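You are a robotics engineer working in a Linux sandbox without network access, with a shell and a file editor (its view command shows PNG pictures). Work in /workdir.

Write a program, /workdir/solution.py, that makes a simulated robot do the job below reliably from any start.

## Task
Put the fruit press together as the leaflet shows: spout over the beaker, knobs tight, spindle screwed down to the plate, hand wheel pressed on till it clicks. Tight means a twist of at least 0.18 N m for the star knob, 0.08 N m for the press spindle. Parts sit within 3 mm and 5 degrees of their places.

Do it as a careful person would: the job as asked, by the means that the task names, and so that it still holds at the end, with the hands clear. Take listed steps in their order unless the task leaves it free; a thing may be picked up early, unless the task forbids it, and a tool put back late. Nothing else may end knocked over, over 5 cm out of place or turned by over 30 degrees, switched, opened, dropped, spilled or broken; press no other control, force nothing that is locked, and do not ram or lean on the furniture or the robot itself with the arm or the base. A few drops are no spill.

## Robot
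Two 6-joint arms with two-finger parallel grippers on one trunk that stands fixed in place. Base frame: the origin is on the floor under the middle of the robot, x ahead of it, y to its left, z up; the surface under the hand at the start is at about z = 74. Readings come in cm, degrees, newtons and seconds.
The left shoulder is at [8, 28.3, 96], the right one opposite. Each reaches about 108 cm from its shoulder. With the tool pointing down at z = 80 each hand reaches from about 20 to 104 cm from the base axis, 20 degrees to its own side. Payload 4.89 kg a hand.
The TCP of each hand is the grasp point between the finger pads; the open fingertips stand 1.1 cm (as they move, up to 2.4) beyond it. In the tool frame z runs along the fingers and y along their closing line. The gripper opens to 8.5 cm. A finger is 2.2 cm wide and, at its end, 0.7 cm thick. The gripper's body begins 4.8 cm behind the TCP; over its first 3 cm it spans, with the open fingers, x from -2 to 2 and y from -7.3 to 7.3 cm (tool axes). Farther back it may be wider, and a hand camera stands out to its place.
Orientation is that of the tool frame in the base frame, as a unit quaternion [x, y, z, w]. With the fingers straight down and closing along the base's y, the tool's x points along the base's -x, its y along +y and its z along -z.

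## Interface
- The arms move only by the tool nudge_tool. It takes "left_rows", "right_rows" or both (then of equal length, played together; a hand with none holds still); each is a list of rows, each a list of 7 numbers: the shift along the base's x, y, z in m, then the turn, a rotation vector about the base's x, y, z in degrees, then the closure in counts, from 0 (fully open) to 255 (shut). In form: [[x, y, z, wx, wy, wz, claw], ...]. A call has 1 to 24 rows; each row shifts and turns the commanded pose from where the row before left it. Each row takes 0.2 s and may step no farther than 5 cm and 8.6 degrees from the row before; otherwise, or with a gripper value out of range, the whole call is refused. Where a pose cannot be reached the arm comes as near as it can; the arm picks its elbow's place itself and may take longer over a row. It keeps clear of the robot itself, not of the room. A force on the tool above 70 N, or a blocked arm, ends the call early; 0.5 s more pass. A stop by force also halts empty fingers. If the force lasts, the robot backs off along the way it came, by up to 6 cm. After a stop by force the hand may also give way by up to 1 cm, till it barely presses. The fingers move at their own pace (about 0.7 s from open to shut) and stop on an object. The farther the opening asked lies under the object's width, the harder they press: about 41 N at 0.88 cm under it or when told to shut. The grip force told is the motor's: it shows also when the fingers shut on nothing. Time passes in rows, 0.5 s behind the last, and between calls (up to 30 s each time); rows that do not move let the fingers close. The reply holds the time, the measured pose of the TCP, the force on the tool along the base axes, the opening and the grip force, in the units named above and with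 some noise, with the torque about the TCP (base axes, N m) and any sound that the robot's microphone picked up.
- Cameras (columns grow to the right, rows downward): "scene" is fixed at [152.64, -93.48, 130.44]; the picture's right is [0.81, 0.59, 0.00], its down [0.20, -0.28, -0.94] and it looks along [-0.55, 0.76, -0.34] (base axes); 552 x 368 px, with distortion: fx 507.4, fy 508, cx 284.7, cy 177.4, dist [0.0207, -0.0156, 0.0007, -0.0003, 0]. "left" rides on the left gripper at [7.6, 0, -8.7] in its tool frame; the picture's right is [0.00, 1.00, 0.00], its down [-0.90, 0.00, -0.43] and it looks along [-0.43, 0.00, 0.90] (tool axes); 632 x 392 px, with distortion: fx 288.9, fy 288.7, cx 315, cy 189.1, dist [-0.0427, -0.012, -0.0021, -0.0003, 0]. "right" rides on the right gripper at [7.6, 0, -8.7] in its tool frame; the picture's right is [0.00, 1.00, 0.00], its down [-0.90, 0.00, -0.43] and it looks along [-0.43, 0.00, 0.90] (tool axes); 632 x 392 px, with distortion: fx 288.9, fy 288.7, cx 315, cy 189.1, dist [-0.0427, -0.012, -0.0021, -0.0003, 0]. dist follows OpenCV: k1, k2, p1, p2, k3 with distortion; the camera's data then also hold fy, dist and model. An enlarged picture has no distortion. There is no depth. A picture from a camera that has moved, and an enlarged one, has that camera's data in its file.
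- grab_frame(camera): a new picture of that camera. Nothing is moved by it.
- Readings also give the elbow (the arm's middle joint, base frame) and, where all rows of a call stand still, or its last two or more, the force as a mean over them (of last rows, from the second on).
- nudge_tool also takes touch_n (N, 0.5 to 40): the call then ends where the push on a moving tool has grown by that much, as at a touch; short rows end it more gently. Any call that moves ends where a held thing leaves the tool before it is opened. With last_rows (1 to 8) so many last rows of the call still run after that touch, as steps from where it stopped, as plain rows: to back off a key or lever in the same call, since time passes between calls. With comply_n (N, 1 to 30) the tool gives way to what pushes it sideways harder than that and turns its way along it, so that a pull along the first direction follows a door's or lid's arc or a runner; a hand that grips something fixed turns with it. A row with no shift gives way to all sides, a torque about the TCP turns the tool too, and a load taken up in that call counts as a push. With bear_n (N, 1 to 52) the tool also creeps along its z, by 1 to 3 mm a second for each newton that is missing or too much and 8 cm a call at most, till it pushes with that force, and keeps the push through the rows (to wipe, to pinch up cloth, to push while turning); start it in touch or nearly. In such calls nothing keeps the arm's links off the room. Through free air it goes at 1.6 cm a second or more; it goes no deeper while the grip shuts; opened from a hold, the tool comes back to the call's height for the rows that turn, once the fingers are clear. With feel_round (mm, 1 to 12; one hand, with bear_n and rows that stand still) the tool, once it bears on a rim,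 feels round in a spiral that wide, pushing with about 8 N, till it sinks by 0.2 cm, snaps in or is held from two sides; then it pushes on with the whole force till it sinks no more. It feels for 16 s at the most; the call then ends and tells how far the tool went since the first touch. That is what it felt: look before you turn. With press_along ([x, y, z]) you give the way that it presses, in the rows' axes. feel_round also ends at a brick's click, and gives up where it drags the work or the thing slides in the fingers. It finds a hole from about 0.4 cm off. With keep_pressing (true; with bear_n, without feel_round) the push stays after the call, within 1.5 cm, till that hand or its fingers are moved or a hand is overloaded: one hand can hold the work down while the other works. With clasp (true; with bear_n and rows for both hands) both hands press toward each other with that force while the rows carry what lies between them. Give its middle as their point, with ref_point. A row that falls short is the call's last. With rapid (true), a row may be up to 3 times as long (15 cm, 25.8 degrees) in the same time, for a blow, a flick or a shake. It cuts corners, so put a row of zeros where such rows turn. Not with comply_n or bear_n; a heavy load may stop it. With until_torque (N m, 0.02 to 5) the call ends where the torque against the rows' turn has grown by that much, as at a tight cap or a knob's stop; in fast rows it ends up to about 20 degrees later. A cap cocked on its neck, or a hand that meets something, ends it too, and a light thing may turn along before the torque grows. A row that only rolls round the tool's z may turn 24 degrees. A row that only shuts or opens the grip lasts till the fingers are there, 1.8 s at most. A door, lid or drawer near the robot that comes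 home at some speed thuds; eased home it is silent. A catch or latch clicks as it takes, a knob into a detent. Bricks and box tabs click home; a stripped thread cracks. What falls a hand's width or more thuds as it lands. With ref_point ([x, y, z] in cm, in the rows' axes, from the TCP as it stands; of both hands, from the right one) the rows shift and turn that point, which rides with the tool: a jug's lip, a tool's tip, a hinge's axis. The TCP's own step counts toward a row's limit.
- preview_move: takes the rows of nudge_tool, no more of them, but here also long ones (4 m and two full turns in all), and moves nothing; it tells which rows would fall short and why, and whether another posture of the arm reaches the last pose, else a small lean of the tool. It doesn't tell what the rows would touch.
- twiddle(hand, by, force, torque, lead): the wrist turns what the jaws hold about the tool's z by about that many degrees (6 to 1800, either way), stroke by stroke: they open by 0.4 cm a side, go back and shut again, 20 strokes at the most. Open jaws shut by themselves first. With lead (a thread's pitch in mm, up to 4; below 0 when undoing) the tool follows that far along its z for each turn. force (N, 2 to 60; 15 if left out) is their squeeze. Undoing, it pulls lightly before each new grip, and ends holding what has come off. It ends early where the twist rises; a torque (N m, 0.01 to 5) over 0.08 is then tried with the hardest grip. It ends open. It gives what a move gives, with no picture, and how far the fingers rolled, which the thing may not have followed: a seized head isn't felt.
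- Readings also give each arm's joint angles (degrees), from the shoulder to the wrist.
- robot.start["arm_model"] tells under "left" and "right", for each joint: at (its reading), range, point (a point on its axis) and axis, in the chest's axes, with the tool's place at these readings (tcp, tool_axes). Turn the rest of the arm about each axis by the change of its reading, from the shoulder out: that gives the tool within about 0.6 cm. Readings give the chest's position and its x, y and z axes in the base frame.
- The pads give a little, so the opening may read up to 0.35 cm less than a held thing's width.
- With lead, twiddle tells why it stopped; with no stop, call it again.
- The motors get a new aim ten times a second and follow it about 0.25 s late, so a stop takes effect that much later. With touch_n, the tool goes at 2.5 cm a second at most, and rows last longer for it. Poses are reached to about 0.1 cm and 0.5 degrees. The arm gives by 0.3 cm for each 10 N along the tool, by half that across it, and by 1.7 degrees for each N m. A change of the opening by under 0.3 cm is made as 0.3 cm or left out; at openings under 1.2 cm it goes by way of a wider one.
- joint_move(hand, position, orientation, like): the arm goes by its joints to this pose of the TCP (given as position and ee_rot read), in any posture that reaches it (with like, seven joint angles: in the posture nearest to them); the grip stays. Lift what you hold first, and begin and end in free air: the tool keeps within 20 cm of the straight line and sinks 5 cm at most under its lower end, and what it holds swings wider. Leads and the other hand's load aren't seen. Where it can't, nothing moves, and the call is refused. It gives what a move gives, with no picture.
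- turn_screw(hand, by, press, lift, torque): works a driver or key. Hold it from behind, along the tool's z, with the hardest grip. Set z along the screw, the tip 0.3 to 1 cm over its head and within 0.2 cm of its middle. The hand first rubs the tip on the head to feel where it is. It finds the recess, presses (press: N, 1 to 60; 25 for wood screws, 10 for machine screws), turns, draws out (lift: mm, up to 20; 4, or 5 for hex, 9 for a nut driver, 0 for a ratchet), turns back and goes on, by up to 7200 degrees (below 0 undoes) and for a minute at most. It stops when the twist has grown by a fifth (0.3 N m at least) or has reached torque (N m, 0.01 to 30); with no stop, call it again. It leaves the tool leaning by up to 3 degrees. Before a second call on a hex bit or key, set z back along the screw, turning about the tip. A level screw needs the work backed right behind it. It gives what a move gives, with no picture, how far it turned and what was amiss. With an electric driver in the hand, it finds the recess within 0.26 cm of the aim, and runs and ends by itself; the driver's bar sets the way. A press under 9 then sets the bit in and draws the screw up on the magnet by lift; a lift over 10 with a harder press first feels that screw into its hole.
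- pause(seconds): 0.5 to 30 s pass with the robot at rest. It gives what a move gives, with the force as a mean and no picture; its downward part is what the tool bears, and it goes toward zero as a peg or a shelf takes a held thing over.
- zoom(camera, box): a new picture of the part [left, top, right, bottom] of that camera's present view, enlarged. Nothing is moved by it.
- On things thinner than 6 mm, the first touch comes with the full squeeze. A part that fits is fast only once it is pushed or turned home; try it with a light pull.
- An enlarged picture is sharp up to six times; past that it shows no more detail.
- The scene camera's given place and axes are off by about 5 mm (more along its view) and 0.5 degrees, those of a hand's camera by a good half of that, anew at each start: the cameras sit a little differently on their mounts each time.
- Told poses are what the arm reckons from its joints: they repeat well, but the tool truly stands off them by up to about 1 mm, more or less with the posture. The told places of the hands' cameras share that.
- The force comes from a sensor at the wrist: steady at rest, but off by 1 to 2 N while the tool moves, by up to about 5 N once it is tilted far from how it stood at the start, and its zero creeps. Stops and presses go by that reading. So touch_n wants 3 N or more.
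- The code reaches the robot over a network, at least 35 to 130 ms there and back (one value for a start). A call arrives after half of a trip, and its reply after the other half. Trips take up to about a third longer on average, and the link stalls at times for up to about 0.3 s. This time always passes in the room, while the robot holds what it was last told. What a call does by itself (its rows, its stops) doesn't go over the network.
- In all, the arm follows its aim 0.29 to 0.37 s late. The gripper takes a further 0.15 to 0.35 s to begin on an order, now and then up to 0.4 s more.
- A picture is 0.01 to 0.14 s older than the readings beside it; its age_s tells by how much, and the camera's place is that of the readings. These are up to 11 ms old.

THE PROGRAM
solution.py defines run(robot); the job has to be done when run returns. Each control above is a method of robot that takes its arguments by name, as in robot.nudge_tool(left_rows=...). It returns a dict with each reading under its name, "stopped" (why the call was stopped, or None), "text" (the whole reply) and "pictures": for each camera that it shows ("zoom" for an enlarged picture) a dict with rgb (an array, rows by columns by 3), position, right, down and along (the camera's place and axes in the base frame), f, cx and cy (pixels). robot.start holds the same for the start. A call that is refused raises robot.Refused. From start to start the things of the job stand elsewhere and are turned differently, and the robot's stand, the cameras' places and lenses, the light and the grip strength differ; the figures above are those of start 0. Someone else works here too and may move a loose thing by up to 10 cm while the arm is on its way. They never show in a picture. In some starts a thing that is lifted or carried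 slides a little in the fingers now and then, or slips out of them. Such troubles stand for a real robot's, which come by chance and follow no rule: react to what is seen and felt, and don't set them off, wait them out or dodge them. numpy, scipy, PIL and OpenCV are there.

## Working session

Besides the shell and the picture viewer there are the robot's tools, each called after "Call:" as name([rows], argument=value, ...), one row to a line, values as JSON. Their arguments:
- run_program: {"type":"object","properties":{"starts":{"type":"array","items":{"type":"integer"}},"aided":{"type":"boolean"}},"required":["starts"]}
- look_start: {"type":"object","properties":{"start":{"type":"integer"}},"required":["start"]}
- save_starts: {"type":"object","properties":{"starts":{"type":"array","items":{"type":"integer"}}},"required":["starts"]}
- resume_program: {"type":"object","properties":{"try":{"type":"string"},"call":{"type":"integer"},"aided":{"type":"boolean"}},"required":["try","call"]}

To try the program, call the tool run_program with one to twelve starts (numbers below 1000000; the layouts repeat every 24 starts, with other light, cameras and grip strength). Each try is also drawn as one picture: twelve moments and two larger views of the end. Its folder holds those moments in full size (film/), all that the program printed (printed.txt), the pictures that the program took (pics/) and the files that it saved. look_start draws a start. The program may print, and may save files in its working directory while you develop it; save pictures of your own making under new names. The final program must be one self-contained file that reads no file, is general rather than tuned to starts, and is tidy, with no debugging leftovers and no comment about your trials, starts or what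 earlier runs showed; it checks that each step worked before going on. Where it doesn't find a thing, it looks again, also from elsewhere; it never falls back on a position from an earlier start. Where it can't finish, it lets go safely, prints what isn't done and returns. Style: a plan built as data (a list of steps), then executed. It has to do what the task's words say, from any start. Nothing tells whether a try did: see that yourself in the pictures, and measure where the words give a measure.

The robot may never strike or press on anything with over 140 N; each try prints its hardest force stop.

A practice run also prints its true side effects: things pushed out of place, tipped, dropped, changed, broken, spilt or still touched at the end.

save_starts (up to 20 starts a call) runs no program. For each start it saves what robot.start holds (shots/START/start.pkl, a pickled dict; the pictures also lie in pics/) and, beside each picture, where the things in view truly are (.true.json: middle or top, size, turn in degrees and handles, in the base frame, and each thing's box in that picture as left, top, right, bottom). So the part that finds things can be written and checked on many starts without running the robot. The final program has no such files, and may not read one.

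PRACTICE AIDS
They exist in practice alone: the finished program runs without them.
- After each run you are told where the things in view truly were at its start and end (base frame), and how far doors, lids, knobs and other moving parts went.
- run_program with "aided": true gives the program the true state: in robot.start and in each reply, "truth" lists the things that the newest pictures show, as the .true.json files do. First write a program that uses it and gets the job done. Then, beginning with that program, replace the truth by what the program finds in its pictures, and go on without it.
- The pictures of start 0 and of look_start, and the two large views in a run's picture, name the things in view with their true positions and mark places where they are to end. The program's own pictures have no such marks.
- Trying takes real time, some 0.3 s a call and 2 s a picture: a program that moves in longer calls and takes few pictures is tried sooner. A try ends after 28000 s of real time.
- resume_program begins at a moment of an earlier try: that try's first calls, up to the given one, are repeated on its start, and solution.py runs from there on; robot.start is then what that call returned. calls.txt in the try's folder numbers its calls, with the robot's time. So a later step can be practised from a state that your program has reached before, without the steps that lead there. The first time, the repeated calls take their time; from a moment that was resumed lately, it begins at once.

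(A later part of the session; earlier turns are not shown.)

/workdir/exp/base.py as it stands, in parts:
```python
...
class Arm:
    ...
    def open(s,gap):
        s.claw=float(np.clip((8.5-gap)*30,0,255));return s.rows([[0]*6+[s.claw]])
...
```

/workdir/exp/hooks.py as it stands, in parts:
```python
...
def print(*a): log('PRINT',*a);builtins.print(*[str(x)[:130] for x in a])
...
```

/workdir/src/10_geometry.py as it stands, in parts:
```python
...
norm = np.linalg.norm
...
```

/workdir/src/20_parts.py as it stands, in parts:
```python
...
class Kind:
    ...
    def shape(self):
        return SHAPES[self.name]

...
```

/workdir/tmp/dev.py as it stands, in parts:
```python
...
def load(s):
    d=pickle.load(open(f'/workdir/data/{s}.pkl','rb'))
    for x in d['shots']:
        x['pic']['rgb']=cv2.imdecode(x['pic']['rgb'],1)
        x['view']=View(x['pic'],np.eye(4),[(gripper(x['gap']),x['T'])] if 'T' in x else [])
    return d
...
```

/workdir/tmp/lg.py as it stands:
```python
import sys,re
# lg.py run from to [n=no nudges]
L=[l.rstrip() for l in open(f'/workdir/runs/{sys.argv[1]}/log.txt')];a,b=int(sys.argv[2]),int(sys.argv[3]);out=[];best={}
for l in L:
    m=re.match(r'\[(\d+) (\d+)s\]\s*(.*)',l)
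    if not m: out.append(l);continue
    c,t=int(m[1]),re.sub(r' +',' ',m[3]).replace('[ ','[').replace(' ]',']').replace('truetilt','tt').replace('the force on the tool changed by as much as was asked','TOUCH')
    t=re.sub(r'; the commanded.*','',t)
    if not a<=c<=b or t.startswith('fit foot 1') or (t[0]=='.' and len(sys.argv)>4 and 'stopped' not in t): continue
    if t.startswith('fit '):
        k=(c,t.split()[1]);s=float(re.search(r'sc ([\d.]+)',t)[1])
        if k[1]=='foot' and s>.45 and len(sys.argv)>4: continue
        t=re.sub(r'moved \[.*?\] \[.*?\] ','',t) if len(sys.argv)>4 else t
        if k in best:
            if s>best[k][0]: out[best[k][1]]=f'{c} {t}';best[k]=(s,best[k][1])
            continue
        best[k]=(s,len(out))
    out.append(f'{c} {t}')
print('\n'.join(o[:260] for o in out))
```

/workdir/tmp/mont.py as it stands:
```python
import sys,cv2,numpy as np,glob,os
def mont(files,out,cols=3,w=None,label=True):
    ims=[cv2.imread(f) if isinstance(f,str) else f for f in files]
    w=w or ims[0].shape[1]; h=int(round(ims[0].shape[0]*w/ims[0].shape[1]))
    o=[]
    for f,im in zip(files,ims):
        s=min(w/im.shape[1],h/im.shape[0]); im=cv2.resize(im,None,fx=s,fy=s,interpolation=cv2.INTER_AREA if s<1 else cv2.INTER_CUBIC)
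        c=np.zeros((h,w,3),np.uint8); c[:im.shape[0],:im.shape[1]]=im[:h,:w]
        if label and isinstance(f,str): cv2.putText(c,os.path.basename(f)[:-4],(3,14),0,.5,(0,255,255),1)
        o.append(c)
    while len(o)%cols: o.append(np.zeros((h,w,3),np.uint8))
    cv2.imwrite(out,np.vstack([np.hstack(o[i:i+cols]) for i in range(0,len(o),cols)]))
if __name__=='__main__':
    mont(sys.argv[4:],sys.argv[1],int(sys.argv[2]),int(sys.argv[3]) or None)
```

View /workdir/tmp/m.png

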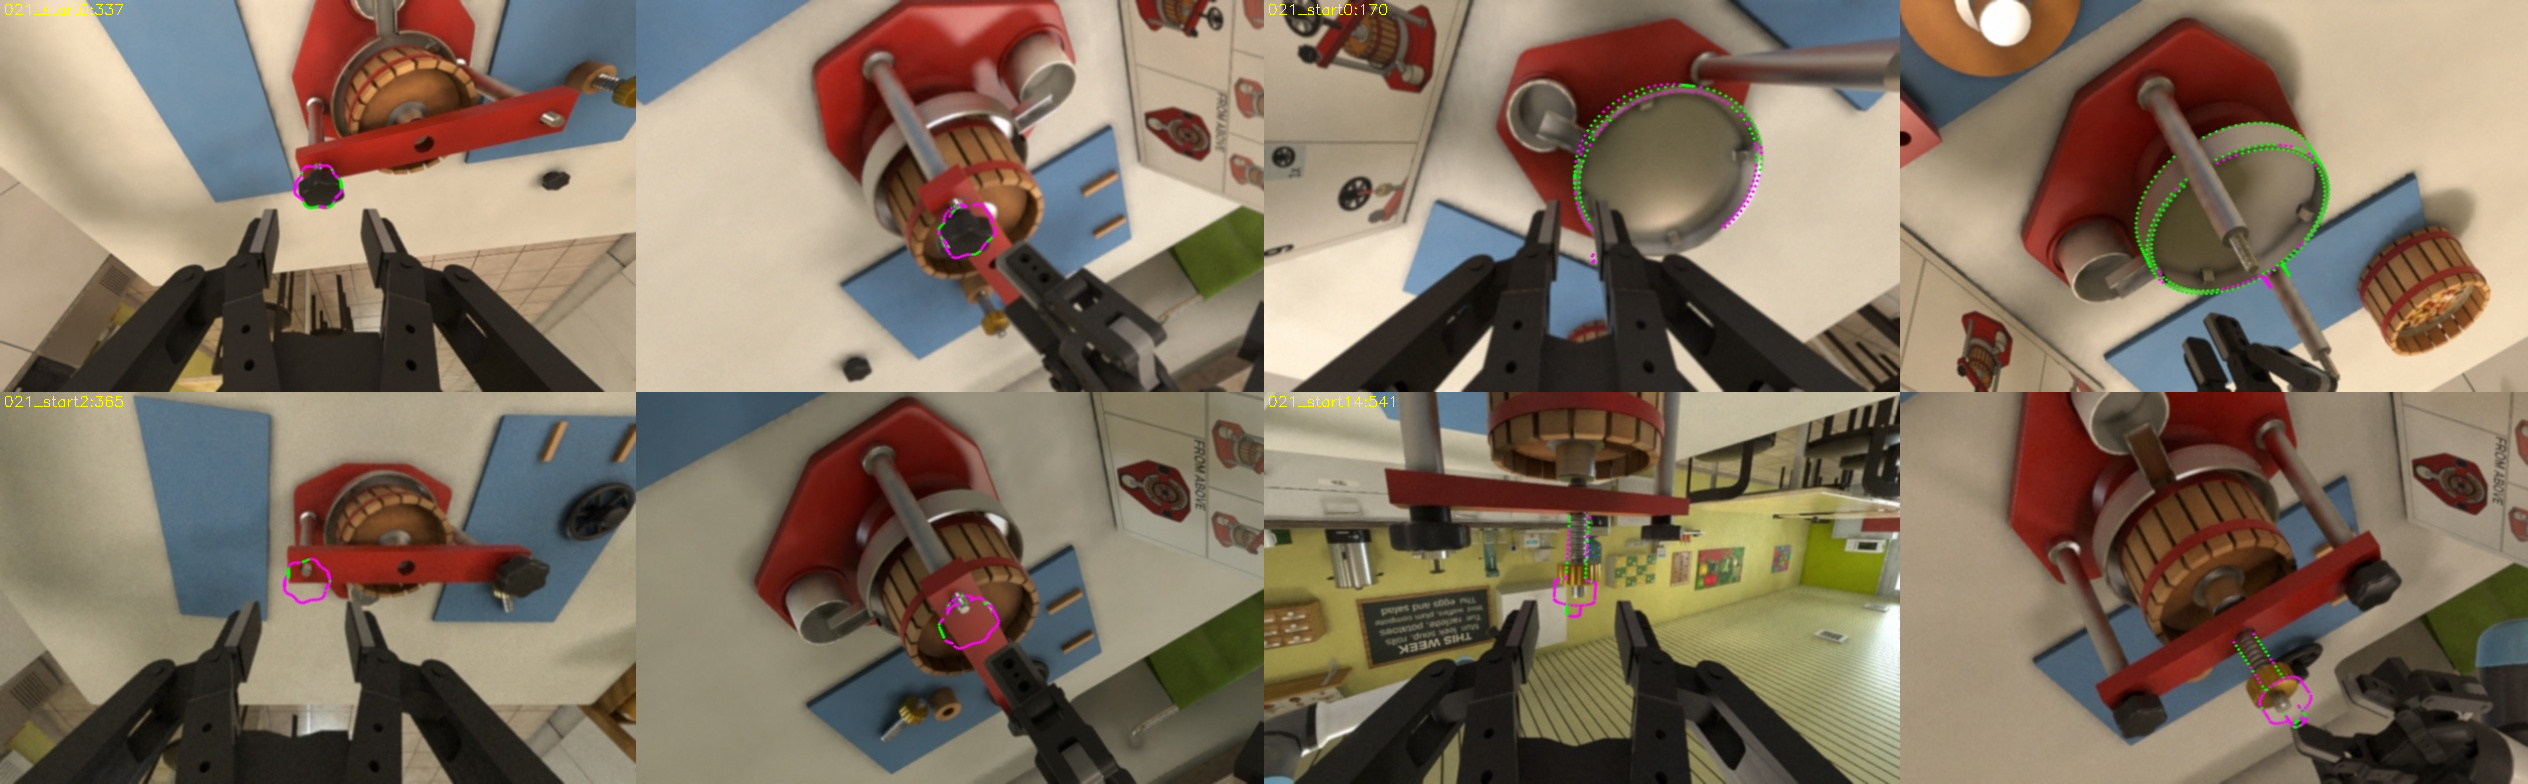

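```bash
cd /workdir && python tmp/lg.py 021_start14 515 541 | cut -c1-190;echo; python tmp/lg.py 021_start22 497 540 | cut -c1-170; echo;  python tmp/lg.py 021_start14 258 284 | cut -c1-170
```

```text
515 ===== fit the spindle real 1663 cpu 129
515 fetch spindle
515 pick spindle cost 11.1 side 1 pitch 75 w 2.96 gc 0.0
517 . r 15 [73.86 -29.61 114.07] g 8.53 0 F [1.8 -1.1 0.4] M [0.06 0.02 0.24] q 56.0 -85.5
519 . l 16 [84.23 14.42 82.65] g 4.4 0 F [-0.4 -0.6 1.2] M [0.1 -0.03 -0.03] q 46.8 -40.3
520 fit spindle 1 sc 0.54 moved [0.02 0.01 -0.] [0.02 0.01 -0.42] ERR [0.04 0.27 -0.06] tt 81
521 . l 6 {'touch_n': 4} [83.95 14.98 77.7] g 4.4 0 F [-0.7 -0.4 0.9] M [0.07 -0.08 -0.02] q 50.4 -40.6
522 . l 1 [83.94 14.96 77.7] g 2.93 45 F [-0.5 0.3 1.5] M [-0.05 0. 0.] q 50.4 -40.6
523 . l 4 [83.95 14.96 81.66] g 2.93 45 F [-0.7 -0.4 -0.8] M [0.06 -0.1 -0.05] q 48.9 -40.6
523 carry
525 . l 24 [70.57 5.23 99.09] g 2.93 45 F [-0.8 -4.7 1.8] M [0.66 0.24 0.54] q 105.5 -22.3
526 . l 1 [70.6 5.22 99.11] g 2.93 46 F [-0.6 -4.7 1.7] M [0.63 0.24 0.51] q 105.5 -22.4
527 . l 1 [70.6 5.22 99.11] g 2.93 45 F [-0.9 -4.6 1.6] M [0.62 0.22 0.54] q 105.5 -22.4
529 fit foot 2 sc 0.63 moved [0.08 -0.11 -0.03] [-0. 0. -0.42] ERR [0.11 -0.06 -0.03] tt 0 dyaw -0.1
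529 fit spindle 2 sc 0.61 moved [0.05 0.03 0.19] [0.43 0.32 0.02] ERR [0.12 -0.02 0.06] tt 1
530 . l 1 [70.65 5.22 99.07] g 2.93 45 F [-0.9 -4.2 2.2] M [0.69 0.25 0.51] q 105.2 -21.3
531 . l 3 {'touch_n': 6} [70.66 5.1 96.67] g 2.93 45 F [-0.9 -4.8 1.7] M [0.64 0.22 0.57] q 105.0 -20.9
531 lower
532 . l 1 [70.66 5.11 96.68] g 2.93 45 F [-0.7 -4.7 1.9] M [0.66 0.25 0.55] q 105.0 -20.9
534 fit foot 2 sc 0.64 moved [-0.01 0. -0.03] [-0. 0. 0.01] ERR [0.1 -0.06 -0.03] tt 0 dyaw -0.1
534 fit spindle 2 sc 0.61 moved [-0.03 0. 0.01] [-0.35 -0.13 0.01] ERR [0.05 0.04 -0.05] tt 0
535 . l 1 {'touch_n': 6} [70.74 5.13 96.7] g 2.93 45 F [-1. -4.6 1.6] M [0.64 0.19 0.57] q 105.2 -22.5
536 . l 12 {'touch_n': 4} [70.78 5.13 94.45] g 2.93 44 F [-0.8 -4.3 2.1] M [0.65 0.24 0.53] q 104.7 -22.0
536 let_go
537 . l 1 [70.79 5.14 94.45] g 4.33 0 F [-0.6 -4.4 3.1] M [0.6 0.22 0.51] q 104.7 -22.0
538 . l 4 [68.37 9.33 95.7] g 4.33 0 F [-1.2 -4.9 2.6] M [0.57 0.15 0.57] q 111.9 -25.8
538 check
539 . l 1 [68.36 9.32 95.71] g 4.33 0 F [-0.9 -5.2 2.9] M [0.61 0.18 0.56] q 111.9 -25.8
541 fit foot 2 sc 0.61 moved [0. 0.01 -0.04] [-0. 0. -0.05] ERR [0.1 -0.05 -0.04] tt 0 dyaw -0.2
541 fit spindle 2 sc 0.28 moved [0.25 0.06 0.16] [0.91 -3.64 -0.03] ERR [-0.02 -0.02 1.3] tt 0
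541 PRINT fit the spindle: the spindle is not seen at its place

498 . r 13 [82.62 -32.92 114.15] g 8.48 0 F [1.1 1.8 0.1] M [-0.27 0.1 0.16] q 22.8 -86.1
500 . l 13 [89.57 28.73 82.72] g 4.36 0 F [0.2 1.3 0.7] M [-0.17 0.01 0.01] q 19.4 -145.9
501 fit spindle 1 sc 0.80 moved [-0.1 -0.03 -0.] [0.02 -0.03 -0.63] ERR [-0.2 0.02 -0.1] tt 81
502 . l 5 {'touch_n': 4} [88.52 29.57 77.97] g 4.36 0 F [0.7 1.7 0.8] M [-0.23 0.05 0.02] q 31.0 -146.9
503 . l 1 [88.52 29.58 77.94] g 2.96 41 F [0.5 1.6 0.5] M [-0.21 0.04 0.] q 30.9 -146.9
504 . l 4 [88.56 29.59 81.98] g 2.96 41 F [0.9 1.2 -1.1] M [-0.17 0.04 -0.01] q 28.4 -146.9
504 carry
506 . l 24 [53.3 28.63 119.07] g 2.96 40 F [-0.1 0.5 -1.1] M [-0.09 0.01 0.03] q 88.0 5.3
507 . l 21 [79.61 2.05 100.1] g 2.96 41 F [0.2 -0.1 -2.5] M [-0.11 -0.05 0.27] q 83.7 151.4
508 . l 1 [79.61 2.04 100.07] g 2.96 41 F [0.2 0.1 -2.2] M [-0.08 -0.04 0.27] q 83.7 151.4
510 fit foot 2 sc 0.57 moved [0.03 -0.08 0.01] [0. -0. -0.07] ERR [-0.14 0.07 0.01] tt 0 dyaw 0.3
510 fit spindle 2 sc 0.72 moved [-0.08 -0.05 -0.04] [0.07 -0.21 -0.05] ERR [-0.13 0.07 -0.02] tt 1
511 . l 1 [79.78 1.89 100.05] g 2.96 40 F [-0.3 -0.4 -2.7] M [-0.12 -0.08 0.34] q 83.1 152.1
512 . l 3 {'touch_n': 6} [79.78 1.87 97.89] g 2.96 41 F [-0.3 -0.2 -2.4] M [-0.1 -0.09 0.34] q 83.1 152.1
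512 lower
513 . l 1 [79.78 1.87 97.9] g 2.96 41 F [-0.1 -0.2 -2.4] M [-0.1 -0.08 0.31] q 83.1 152.1
515 fit foot 2 sc 0.59 moved [-0. 0.01 0.01] [0. -0. 0.03] ERR [-0.14 0.08 0.01] tt 0 dyaw 0.3
515 fit spindle 2 sc 0.71 moved [0.01 -0.03 0.02] [-0.31 -0.11 0.] ERR [-0.07 0.06 0.02] tt 0
516 . l 1 {'touch_n': 6} [79.81 1.88 97.76] g 2.96 41 F [0. -0.1 -2.4] M [-0.09 -0.05 0.3] q 83.4 150.8
517 . l 12 {'touch_n': 4} [79.79 1.87 96.06] g 2.96 41 F [-1. -0.3 -4.2] M [-0.12 -0.06 0.32] q 83.2 151.4 stopped in row 12 (left hand): TOUCH
517 let_go
518 . l 1 [79.79 1.87 96.06] g 4.36 0 F [-0.1 -0.2 -1.] M [-0.11 -0.08 0.32] q 83.2 151.4
519 . l 4 [77.97 6.3 97.38] g 4.36 0 F [0.1 -0.7 -1.6] M [-0.16 -0.12 0.28] q 90.4 146.9
519 check
520 . l 1 [77.98 6.31 97.39] g 4.36 0 F [0.3 -0.9 -1.6] M [-0.16 -0.1 0.26] q 90.4 146.9
522 fit foot 2 sc 0.57 moved [0.05 -0.08 0.02] [0. -0. 0.07] ERR [-0.09 0.01 0.02] tt 0 dyaw 0.4
522 fit spindle 2 sc 0.75 moved [0.04 -0.05 -0.07] [-0.09 -0.08 -0.17] ERR [-0.04 0.04 -0.02] tt 0
523 ===== screw the spindle tight real 1644 cpu 160
523 come_at spindle
525 . l 24 [83.64 0.02 105.02] g 4.36 0 F [0.4 0.5 0.] M [-0.07 0.02 0.06] q 27.6 8.0
526 . l 7 [80.13 0.63 101.05] g 4.36 0 F [-0.2 0.7 0.8] M [-0.1 -0.04 0.04] q 27.4 -18.2
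529 . l 24 [80.2 0.7 101.05] g 4.36 0 F [-0.1 0.8 0.9] M [-0.11 -0.03 0.03] q 26.6 161.6
530 fit spindle 2 sc 0.68 moved [0.01 -0. 0.03] [0. -0. 0.04] ERR [-0.03 0.03 0.01] tt 0
531 . l 5 {'touch_n': 4} [80.13 0.64 96.11] g 4.36 0 F [0.2 0.1 0.9] M [-0.02 0.01 0.02] q 36.2 161.4
532 . l 1 [80.13 0.64 96.1] g 3.64 0 F [0.3 0. 0.7] M [-0.01 0.03 0.02] q 36.2 161.4
533 . l 2 [80.13 0.62 96.11] g 3.64 0 F [0.2 0.4 0.9] M [-0.05 0.03 0.01] q 36.6 161.5
534 . l 1 [80.16 0.68 96.13] g 2.92 20 F [0.2 1. 0.7] M [-0.06 -0.05 0.02] q 35.9 161.5
535 . l 1 [80.16 0.68 96.13] g 2.92 19 F [0. 0.6 3.] M [-0.04 -0.05 0.03] q 35.9 161.5
536 . l 5 {'until_torque': 0.1} [80.26 0.7 96.06] g 2.92 20 F [2.8 1.4 3.8] M [-0.08 0. 0.05] q 35.9 51.9
537 . l 5 {'until_torque': 0.1} [80.22 0.6 96.01] g 2.92 20 F [2. -2.6 2.1] M [0.02 -0.05 0.06] q 35.8 -58.2
538 . l 5 {'until_torque': 0.1} [80.11 0.65 95.96] g 2.92 20 F [-1.4 3.6 3.4] M [0.05 0.1 0.03] q 35.6 -168.4
539 . l 1 [80.11 0.65 95.96] g 3.68 0 F [-0.4 0.8 0.2] M [-0.11 -0.07 0.01] q 35.7 -168.6
540 . l 16 [80.28 0.52 95.72] g 3.68 0 F [-0.3 0.4 0.6] M [-0.05 -0.05 0.03] q 35.5 161.6

258 fit foot 2 sc 0.62 moved [0. 0.02 -0.02] [-0. 0. -0.47] ERR [0.1 0.04 -0.02] tt 0 dyaw -0.3
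258 fit knob 2 sc 0.85 moved [0.1 0.02 -0.15] [-0.03 1.82 1.51] ERR [0.06 0. -0.18] tt 0
259 . l 1 [79.48 3.57 96.03] g 3.36 45 F [-0.5 -0.2 0.3] M [0.07 -0.05 0.01] q 46.9 17.8
260 . l 2 {'touch_n': 6} [79.46 3.55 94.18] g 3.36 44 F [-1. -0.6 0.9] M [0.09 -0.13 0.03] q 48.5 17.7
260 lower
261 . l 1 [79.45 3.54 94.19] g 3.36 44 F [-0.8 -0.4 1.1] M [0.05 -0.09 0.03] q 48.5 17.7
263 fit foot 2 sc 0.61 moved [0. -0.01 -0.02] [-0. 0. 0.11] ERR [0.11 0.03 -0.02] tt 0 dyaw -0.2
263 fit knob 2 sc 0.87 moved [-0.02 -0.04 0.02] [0.02 0.45 0.56] ERR [0.14 0.02 -0.16] tt 2
264 . l 1 {'touch_n': 6} [79.45 3.54 94.19] g 3.36 45 F [-0.7 -0.6 0.5] M [0.1 -0.08 0.03] q 48.9 17.9
265 . l 8 {'touch_n': 4} [79.46 3.55 92.98] g 3.36 45 F [-0.2 -0.4 1.] M [0.06 -0.05 0.04] q 50.4 17.9 stopped in row 8 (left hand): TOUCH
265 let_go
266 . l 1 [79.46 3.55 92.99] g 4.89 0 F [-0.8 -0.8 0.8] M [0.13 -0.08 0.03] q 50.4 18.0
267 . l 4 [79.26 3.51 97.98] g 4.89 0 F [-0.1 -0.7 0.3] M [0.13 0.01 0.] q 45.5 18.0
267 check
268 . l 1 [79.26 3.51 97.98] g 4.89 0 F [-0.1 -0.8 0.8] M [0.15 0. 0.] q 45.5 18.0
270 fit foot 2 sc 0.61 moved [-0.03 -0. -0.01] [-0. 0. 0.06] ERR [0.08 0.02 -0.01] tt 0 dyaw -0.1
270 fit knob 2 sc 0.75 moved [-0.01 -0.02 0.] [-1.34 0.24 1.4] ERR [0.06 -0.04 -0.05] tt 0
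271 ===== screw the first knob tight real 836 cpu 118
271 come_at first knob
273 . l 5 [79.65 3.59 97.93] g 4.89 0 F [-0.4 -0.7 0.5] M [0.09 -0.05 0.] q 41.2 -12.9
276 . l 24 [79.67 3.59 97.98] g 4.89 0 F [-0.3 -0.4 0.7] M [0.05 -0.04 0.02] q 40.9 167.2
277 fit knob 2 sc 0.62 moved [-0.04 0.06 -0.06] [-0. 0. 1.13] ERR [0.02 0.03 -0.12] tt 0
278 . l 6 {'touch_n': 4} [79.65 3.66 92.96] g 4.89 0 F [-0.7 -0.1 1.2] M [0.05 -0.08 0.02] q 47.1 167.1
279 . l 1 [79.65 3.66 92.92] g 4.2 0 F [-0.5 -0.5 1.] M [0.1 -0.05 0.03] q 47.1 167.1
280 . l 2 [79.54 3.61 92.9] g 4.2 0 F [-0.5 -0.4 0.6] M [0.07 -0.07 0.02] q 46.9 167.5
281 . l 1 [79.54 3.61 92.91] g 3.36 17 F [-0.4 -0.7 0.9] M [0.15 -0.06 0.01] q 46.9 167.5
282 . l 1 [79.54 3.61 92.9] g 3.36 17 F [-0.6 -0.8 3.] M [0.17 -0.08 0.02] q 46.9 167.5
283 . l 5 {'until_torque': 0.1} [79.64 3.6 92.87] g 3.36 17 F [3.5 -3. 3.2] M [0.15 0. 0.05] q 46.6 57.4
284 . l 5 {'until_torque': 0.1} [79.63 3.51 92.85] g 3.36 17 F [-1. -0.1 3.8] M [0.09 -0.11 0.04] q 47.3 -52.6
```

```bash
cd /workdir && grep -n "beam" runs/021_start14/log.txt | cut -c1-150 | head -14; grep -n "settle beam" runs/021_start22/log.txt | cut -c1-150; cat tmp/dev.py | head -40
```

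```text
55:[85 166s] inspect beam 
58:[91 178s]   settle beam sc 0.79 [54.28 27.37 74.01] y92.1 t0.0 ERR [-0.02  0.17  0.01] truetilt 180 dyaw 0.1
246:[223 392s] ===== fit the beam real 723 cpu 108
247:[223 392s] fetch beam 
248:[223 392s] pick beam cost 9.8 side 1 pitch 15 w 3.0 gc 5.8
250:[226 397s]   fit beam 1 sc 0.83 moved [-0.08 -0.03 -0.02] [ 0.05  0.01 -0.16] ERR [-0.09  0.14 -0.01] truetilt 180 dyaw -0.1
260:[234 408s]   fit beam 2 sc 0.77 moved [ 0.19 -0.02 -0.  ] [-1.04  0.19 -0.11] ERR [ 0.12 -0.01  0.02] truetilt 180 dyaw -0.4
261:[234 408s]   fit beam 2 sc 0.77 moved [-0.   -0.02 -0.06] [-1.03  0.19 -0.11] ERR [ 0.13 -0.01  0.02] truetilt 180 dyaw -0.4
262:[234 408s]   fit beam 2 sc 0.50 moved [0.07 0.01 0.09] [-0.01 -2.8  -0.06] ERR [ 0.12  0.01 -0.02] truetilt 180 dyaw -0.4
263:[234 408s]   fit beam 2 sc 0.46 moved [-0.02  0.01  0.09] [ 0.05  1.69 -0.48] ERR [ 0.51  0.   -0.18] truetilt 180 dyaw -0.8
271:[239 414s]   fit beam 2 sc 0.78 moved [-0.01  0.02  0.  ] [-0.8  -0.05  0.11] ERR [ 0.07 -0.06  0.02] truetilt 179 dyaw 0.3
272:[239 414s]   fit beam 2 sc 0.78 moved [-0.01  0.02  0.  ] [-0.8  -0.05  0.11] ERR [ 0.07 -0.06  0.02] truetilt 179 dyaw 0.3
273:[239 414s]   fit beam 2 sc 0.45 moved [-0.15  0.02  0.07] [-0.15  2.13 -0.07] ERR [ 0.29 -0.07 -0.05] truetilt 179 dyaw 0.1
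274:[239 414s]   fit beam 2 sc 0.46 moved [-0.06  0.04 -0.22] [-0.08 -2.52  0.29] ERR [ 0.03 -0.05  0.03] truetilt 179 dyaw 0.5
57:[90 175s]   settle beam sc 0.86 [66.53 33.81 74.65] y77.7 t13.7 ERR [-0.13  0.11  0.03] truetilt 10 dyaw -0.3
import glob,pickle,sys,time,json,os
sys.path.insert(0,'/workdir/tmp')
from mont import mont
exec(''.join(open(f).read() for f in sorted(glob.glob('/workdir/src/*.py'))))
np.set_printoptions(precision=3,suppress=True,linewidth=200)
NAMES={'foot':'fruit press foot','beaker':'juice beaker','pan':'juice pan','basket':'press basket','plate':'pressing plate','beam':'cross beam','knob':'star knob','spindle':'press spindle','wheel':'hand wheel'}
def draw(view,items,sc=1,im=None):
    im=cv2.resize(np.clip(view.rgb,0,255).astype(np.uint8)[...,::-1],None,fx=sc,fy=sc,interpolation=cv2.INTER_CUBIC).copy()
    for shape,pose in items:
        t=Trace(view,shape,pose,0.1,[i for i in items if i[1] is not pose])
        px,_=view.project(apply(pose,t.points));h=t.hits(pose)
        for p,k in zip(px,h):
            cv2.circle(im,tuple(int(v) for v in np.round(((p+.5)*sc-.5)*16)),20,(0,255,0) if k>.5 else (255,0,255),-1,cv2.LINE_AA,4)
    return im
def desc(p): return f"{place_of(p)} yaw {yaw_of(p):.2f} tilt {tilt_of(p):.2f}"
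def dims(shape,obs,reach=0.15):
    """obs: list of (view,pose). per wall: dr, dlow, dhigh"""
    for i,w in enumerate(shape.walls):
        A=[];b=[];W=[]
        for v,pose in obs:
            t=Trace(v,shape,pose,reach);m=t.walls==w
            if not m.any(): continue
            e0=t.errors(pose);P=t.points.copy()
            near=np.argmin(norm(P[:,None,:2]-w.points[None,:,:2],axis=2),1)
            t.points=P+0.01*w.normals[near];dr=(t.errors(pose)-e0)/0.01
            t.points=P+0.01*Z;dz=(t.errors(pose)-e0)/0.01
            top=P[:,2]>(w.low+w.high)/2
            A.append(np.c_[dr,dz*~top,dz*top][m]);b.append(e0[m]);W.append(t.strength[m])
        if not A: continue
        A=np.concatenate(A);b=np.concatenate(b);W=np.concatenate(W);x=np.zeros(3)
        for s in [.1,.06,.04,.03,.03]:
            ww=np.sqrt(W)/(1+((b+A@x)/s)**2);H=(A*ww[:,None]).T@(A*ww[:,None])+.02*np.eye(3);x=-np.linalg.solve(H,(A*ww[:,None]).T@(b*ww))
        print('   wall',i,'n',len(b),'dr %.3f low %.3f high %.3f'%(x[0],w.low+x[1],w.high+x[2]),'sd',0.03*np.sqrt(np.diag(inv(H))),'med',np.median(abs(b+A@x)).round(3))
def load(s):
    d=pickle.load(open(f'/workdir/data/{s}.pkl','rb'))
    for x in d['shots']:
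        x['pic']['rgb']=cv2.imdecode(x['pic']['rgb'],1)
        x['view']=View(x['pic'],np.eye(4),[(gripper(x['gap']),x['T'])] if 'T' in x else [])
    return d
def rect(v,pose,xs,ys,sc,g=5):
```

```bash
cd /workdir && cat > tmp/pv.py <<'E'
import sys,pickle,cv2,numpy as np,glob
# pv.py run:call,call  -> raw pictures
ims=[]
for a in sys.argv[1:]:
    r,cs=a.split(':')
    for c in cs.split(','):
        f=max(f for f in glob.glob(f'/workdir/runs/{r}/v*.pkl') if int(f[-8:-4])<=int(c))
        d=pickle.load(open(f,'rb'));im=cv2.imdecode(d['pic']['rgb'],1)[...,::-1].copy()
        o=np.zeros((632,632,3),np.uint8);o[:im.shape[0],:im.shape[1]]=im[:632,:632];cv2.putText(o,f'{r}:{f[-8:-4]}',(3,14),0,.5,(0,255,255));ims.append(o)
cols=min(3,len(ims)) if len(ims)!=4 else 2
ims+=[0*ims[0]]*(-len(ims)%cols)
cv2.imwrite('/workdir/tmp/m.png',np.vstack([np.hstack(ims[i:i+cols]) for i in range(0,len(ims),cols)]))
E
python tmp/pv.py 021_start14:88,91 021_start22:87,90; ls exp tmp pics | head -120 | tr '\n' ' '
```

```text
exp: base.py collect.py hooks.py  pics:  tmp: board.py bundle.py cal.py col.py dev.py dims.py ed.py fing.py kin.py leaf.py lg.py log.txt m.png m2.png meas0.py meas1.py meas2.py meas3.py mont.py mount9.pkl ov.py ov.txt ov_left0.png ov_left1.png ov_right0.png ov_right1.png ov_scene0.png ov_scene1.png ovs.py plan.py pv.py sett.out sett.py show.py spot.py tr.py 
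```

View /workdir/tmp/m.png

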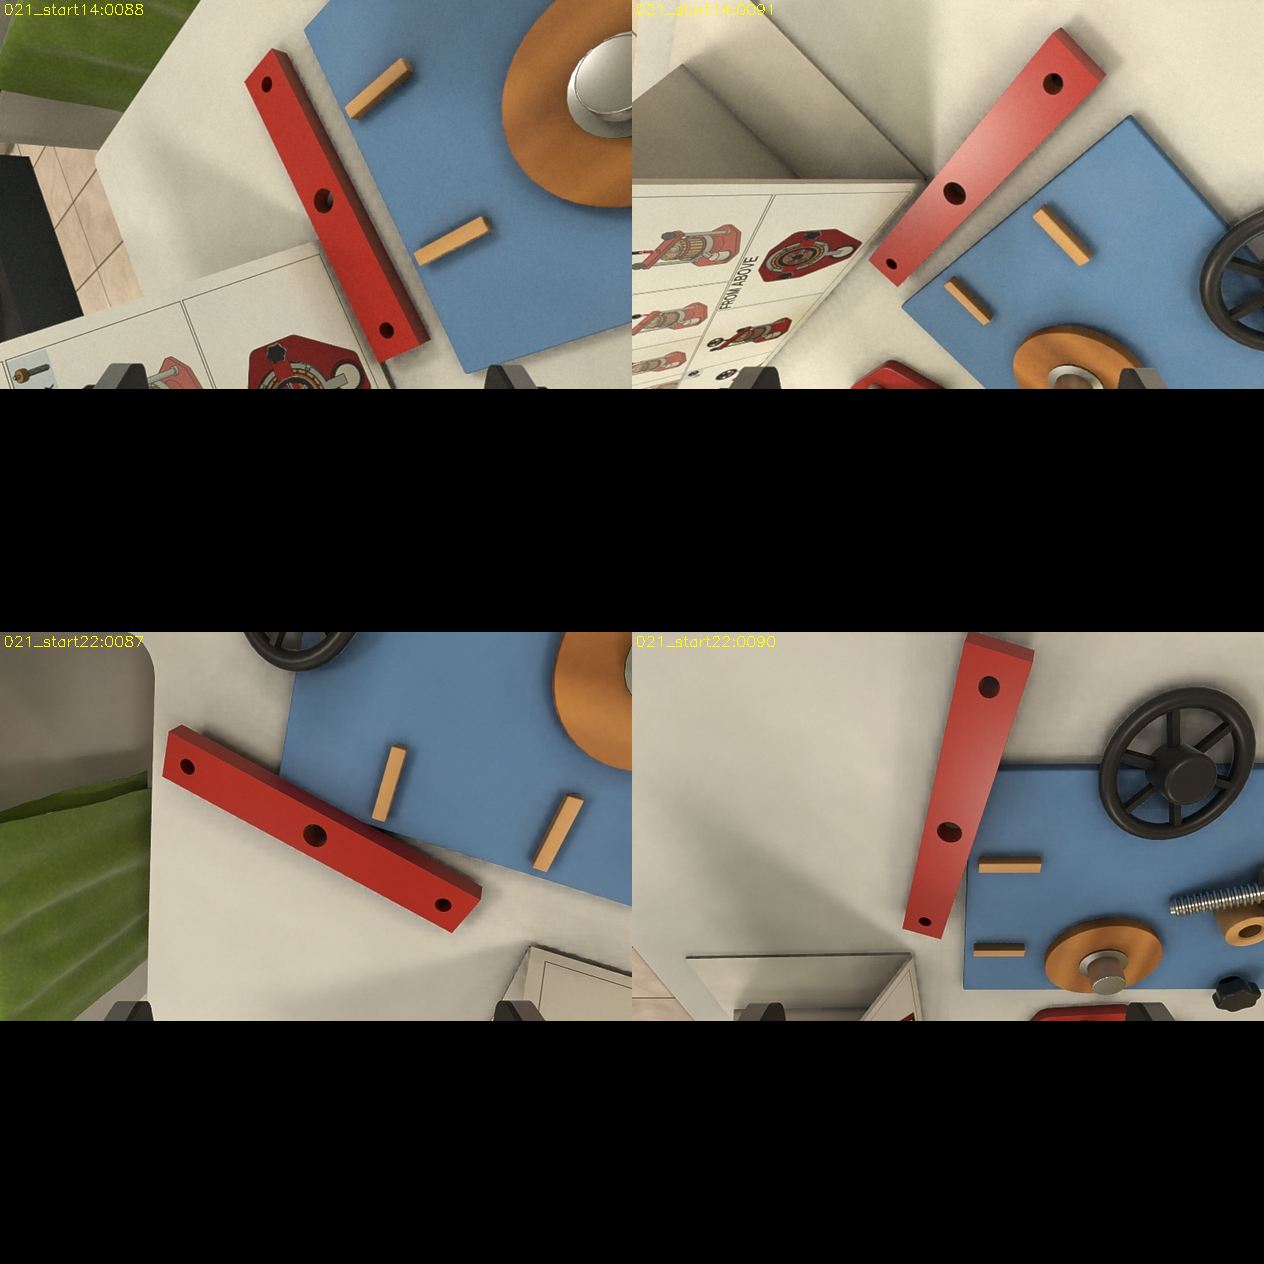

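```bash
cd /workdir && grep -h "feel_round" runs/021*/log.txt runs/015*/log.txt | sed 's/{.*}//' | tr -s ' ' | cut -c1-330; grep -h "stopped" runs/021*/log.txt | grep -v "touch_n\|until_torque\|feel_round" | cut -c1-250; python tmp/lg.py 021_start20 168 187 n | cut -c1-160; python - <<'E'
import pickle,glob,numpy as np
for s in (17,20,22):
    last={}
    for f in sorted(glob.glob(f'/workdir/runs/021_start{s}/v*.pkl')):
        t=pickle.load(open(f,'rb'))['truth']
        for n in ('leaflet','foot'):
            if n in t:
                c=np.array(t[n][0]['centre'])
                if n in last and np.linalg.norm(c-last[n])>.09: print(s,f[-8:-4],n,c,t[n][0]['yaw'])
                last[n]=c
E
```

```text
[416 680s] . l 2 [62.6 4.17 92.85] g 3.36 44 F [-1.4 -0.9 2. ] M [ 0.16 -0.09 -0.02] q 88.0 21.8 the left tool went since the first touch: [-0.07, 0.0, -0.33] stopped in row 2 (left hand): it sank and bears again, or is held from two sides; the commanded pose is now the measured one
[172 320s] . l 2 [83.41 15.3 78.62] g 4.96 41 F [0. 2.8 6.2] M [-0.04 0.2 -0.12] q 81.6 110.9 the left tool went since the first touch: [0.1, 0.2, -0.14]
[201 388s] . r 2 [83.22 -2.85 82.14] g 0.44 38 F [-1. -2.3 5.3] M [-0.05 0.09 0.18] q 43.8 21.1 the right tool went since the first touch: [-0.14, -0.37, -0.28]
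[237 458s] . l 2 [77.71 0.77 82.24] g 0.48 38 F [ 1.2 2.1 -1.7] M [-0.1 0.17 0.07] q 76.7 -37.0 the left tool went since the first touch: [0.08, 0.19, -0.53] stopped in row 2 (left hand): it sank and bears again, or is held from two sides; the commanded pose is now the measured one
[252 484s] . l 2 [77.79 1.93 82.21] g 0.48 39 F [ 0.9 0.7 -0.4] M [-0.02 0.18 0.08] q 77.5 -45.1 the left tool went since the first touch: [0.2, 0.31, -0.5] stopped in row 2 (left hand): it sank and bears again, or is held from two sides; the commanded pose is now the measured one
[354 654s] . l 2 [83.55 4.83 90.22] g 3.0 41 F [-0.3 -0.1 0.8] M [-0.03 -0.12 -0.01] q 40.8 9.0 the left tool went since the first touch: [0.09, -0.16, -2.42] stopped in row 2 (left hand): it sank and bears again, or is held from two sides; the commanded pose is now the measured one
[379 694s] . l 2 [74.91 6.01 92.92] g 3.4 41 F [-0.2 0.1 1.7] M [-0.02 0.08 0.02] q 68.5 24.0 the left tool went since the first touch: [-0.18, -0.3, -0.3] stopped in row 2 (left hand): it sank and bears again, or is held from two sides; the commanded pose is now the measured one
[404 732s] . l 2 [74.37 5.93 93.22] g 3.4 41 F [ 2.4 -0.1 1.2] M [-0.03 0.21 0. ] q 73.3 25.8 the left tool went since the first touch: [-0.13, -0.35, -0.16] stopped in row 2 (left hand): it sank and bears again, or is held from two sides; the commanded pose is now the measured one
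[415 751s] . l 2 [74.34 5.91 93.2 ] g 3.4 41 F [0.2 0.8 2.2] M [-0.03 0.22 0.01] q 72.3 25.9 the left tool went since the first touch: [0.01, -0.31, -0.15] stopped in row 2 (left hand): it sank and bears again, or is held from two sides; the commanded pose is now the measured one
[426 770s] . l 2 [74.32 5.9 93.22] g 3.4 41 F [1.5 1.3 1.1] M [-0.06 0.12 -0.01] q 72.3 26.1 the left tool went since the first touch: [-0.06, -0.42, -0.16] stopped in row 2 (left hand): it sank and bears again, or is held from two sides; the commanded pose is now the measured one
[239 411s] . l 2 [69.69 0.73 90.22] g 3.0 45 F [ 0.7 -0.1 0.3] M [ 0.03 0.11 -0.05] q 69.2 -65.9 the left tool went since the first touch: [0.08, 0.0, -0.02] stopped in row 2 (left hand): it sank and bears again, or is held from two sides; the commanded pose is now the measured one
[287 461s] . l 2 [69.57 9.49 93.05] g 3.35 46 F [0.7 0.7 0.5] M [-0.08 0.13 -0.04] q 77.5 16.1 the left tool went since the first touch: [-0.07, -0.17, -0.27] stopped in row 2 (left hand): it sank and bears again, or is held from two sides; the commanded pose is now the measured one
[345 557s] . r 2 [61.76 7.42 92.73] g 3.36 42 F [-0.1 -0.9 0.6] M [0.12 0.01 0.05] q 80.0 39.5 the right tool went since the first touch: [0.61, -0.31, -0.64] stopped in row 2 (right hand): it sank and bears again, or is held from two sides; the commanded pose is now the measured one
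[400 648s] . l 2 [60.97 8.05 92.94] g 3.36 42 F [ 1. -0.5 0.6] M [ 0.05 0.11 -0.04] q 94.1 12.9 the left tool went since the first touch: [0.02, 0.05, -0.11] stopped in row 2 (left hand): it sank and bears again, or is held from two sides; the commanded pose is now the measured one
[178 340s]   . r 4  [72.79 -0.98 86.16] g 0.0 33 F [1.9 0.2 0.7] M [-0.06  0.27  0.04] q 68.1 -94.9 stopped in row 4 (right hand): the held thing left the tool; the commanded pose is now the measured one
[560 979s]   . l 4  [77.42 24.94 81.53] g 0.0 30 F [ 0.  -0.2 -0.3] M [ 0.04  0.   -0.01] q 79.2 5.8 stopped in row 4 (left hand): the held thing left the tool; the commanded pose is now the measured one
168 fit pan 2 sc 0.67 ERR [-1.61 -1.67 0.01] tt 0 dyaw -88.0
168 PRINT fit the pan: the pan sits 0.08 cm and 89 degrees off its place
169 ===== fit the pan real 586 cpu 109
169 recover
169 fetch pan
169 pick pan cost 4.0 side 1 pitch 15 w 0.45 gc 1.5
174 fit pan 1 sc 0.74 ERR [-1.62 -1.57 0.01] tt 0 dyaw -88.1
177 carry
177 PRINT fit the pan: the left hand cannot get where it is needed
178 ===== fit the pan real 606 cpu 109
178 recover
179 put_down
179 carry
179 PRINT fit the pan: the left hand cannot get where it is needed
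180 ===== fit the pan real 613 cpu 111
180 recover
181 put_down
181 carry
181 PRINT fit the pan: the left hand cannot get where it is needed
182 ===== fit the pan real 622 cpu 112
182 recover
183 put_down
183 carry
183 PRINT fit the pan: the left hand cannot get where it is needed
184 ===== fit the pan real 631 cpu 114
184 recover
185 put_down
185 carry
185 PRINT fit the pan: the left hand cannot get where it is needed
186 ===== take the hands clear real 638 cpu 115
186 recover
187 put_down
187 carry
187 PRINT take the hands clear: the left hand cannot get where it is needed
187 PRINT Not done: fit the pan; fit the basket; fit the plate; fit the beam; fit the first knob; screw the first knob tight; fit the second knob; screw the sec
187 END real 642 cpu 116
17 0163 leaflet [55.4 19.  87.3] 87.0
17 0176 foot [83.6  7.1 82.2] 178.0
17 0205 foot [83.5  6.8 82.2] 178.0
17 0233 foot [83.5  6.9 82.2] 178.0
17 0240 foot [83.6  7.3 82.2] 176.0
17 0244 foot [83.7  7.4 82.2] 175.0
17 0248 foot [83.8  7.7 82.2] 174.0
17 0256 foot [84.1  8.  82.2] 172.0
17 0358 foot [84.1  8.1 82.2] 172.0
17 0383 foot [83.8  8.1 82.2] 172.0
20 0129 leaflet [54.4  1.7 87.3] 93.0
22 0653 foot [83.3  0.4 82.2] 94.0
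```

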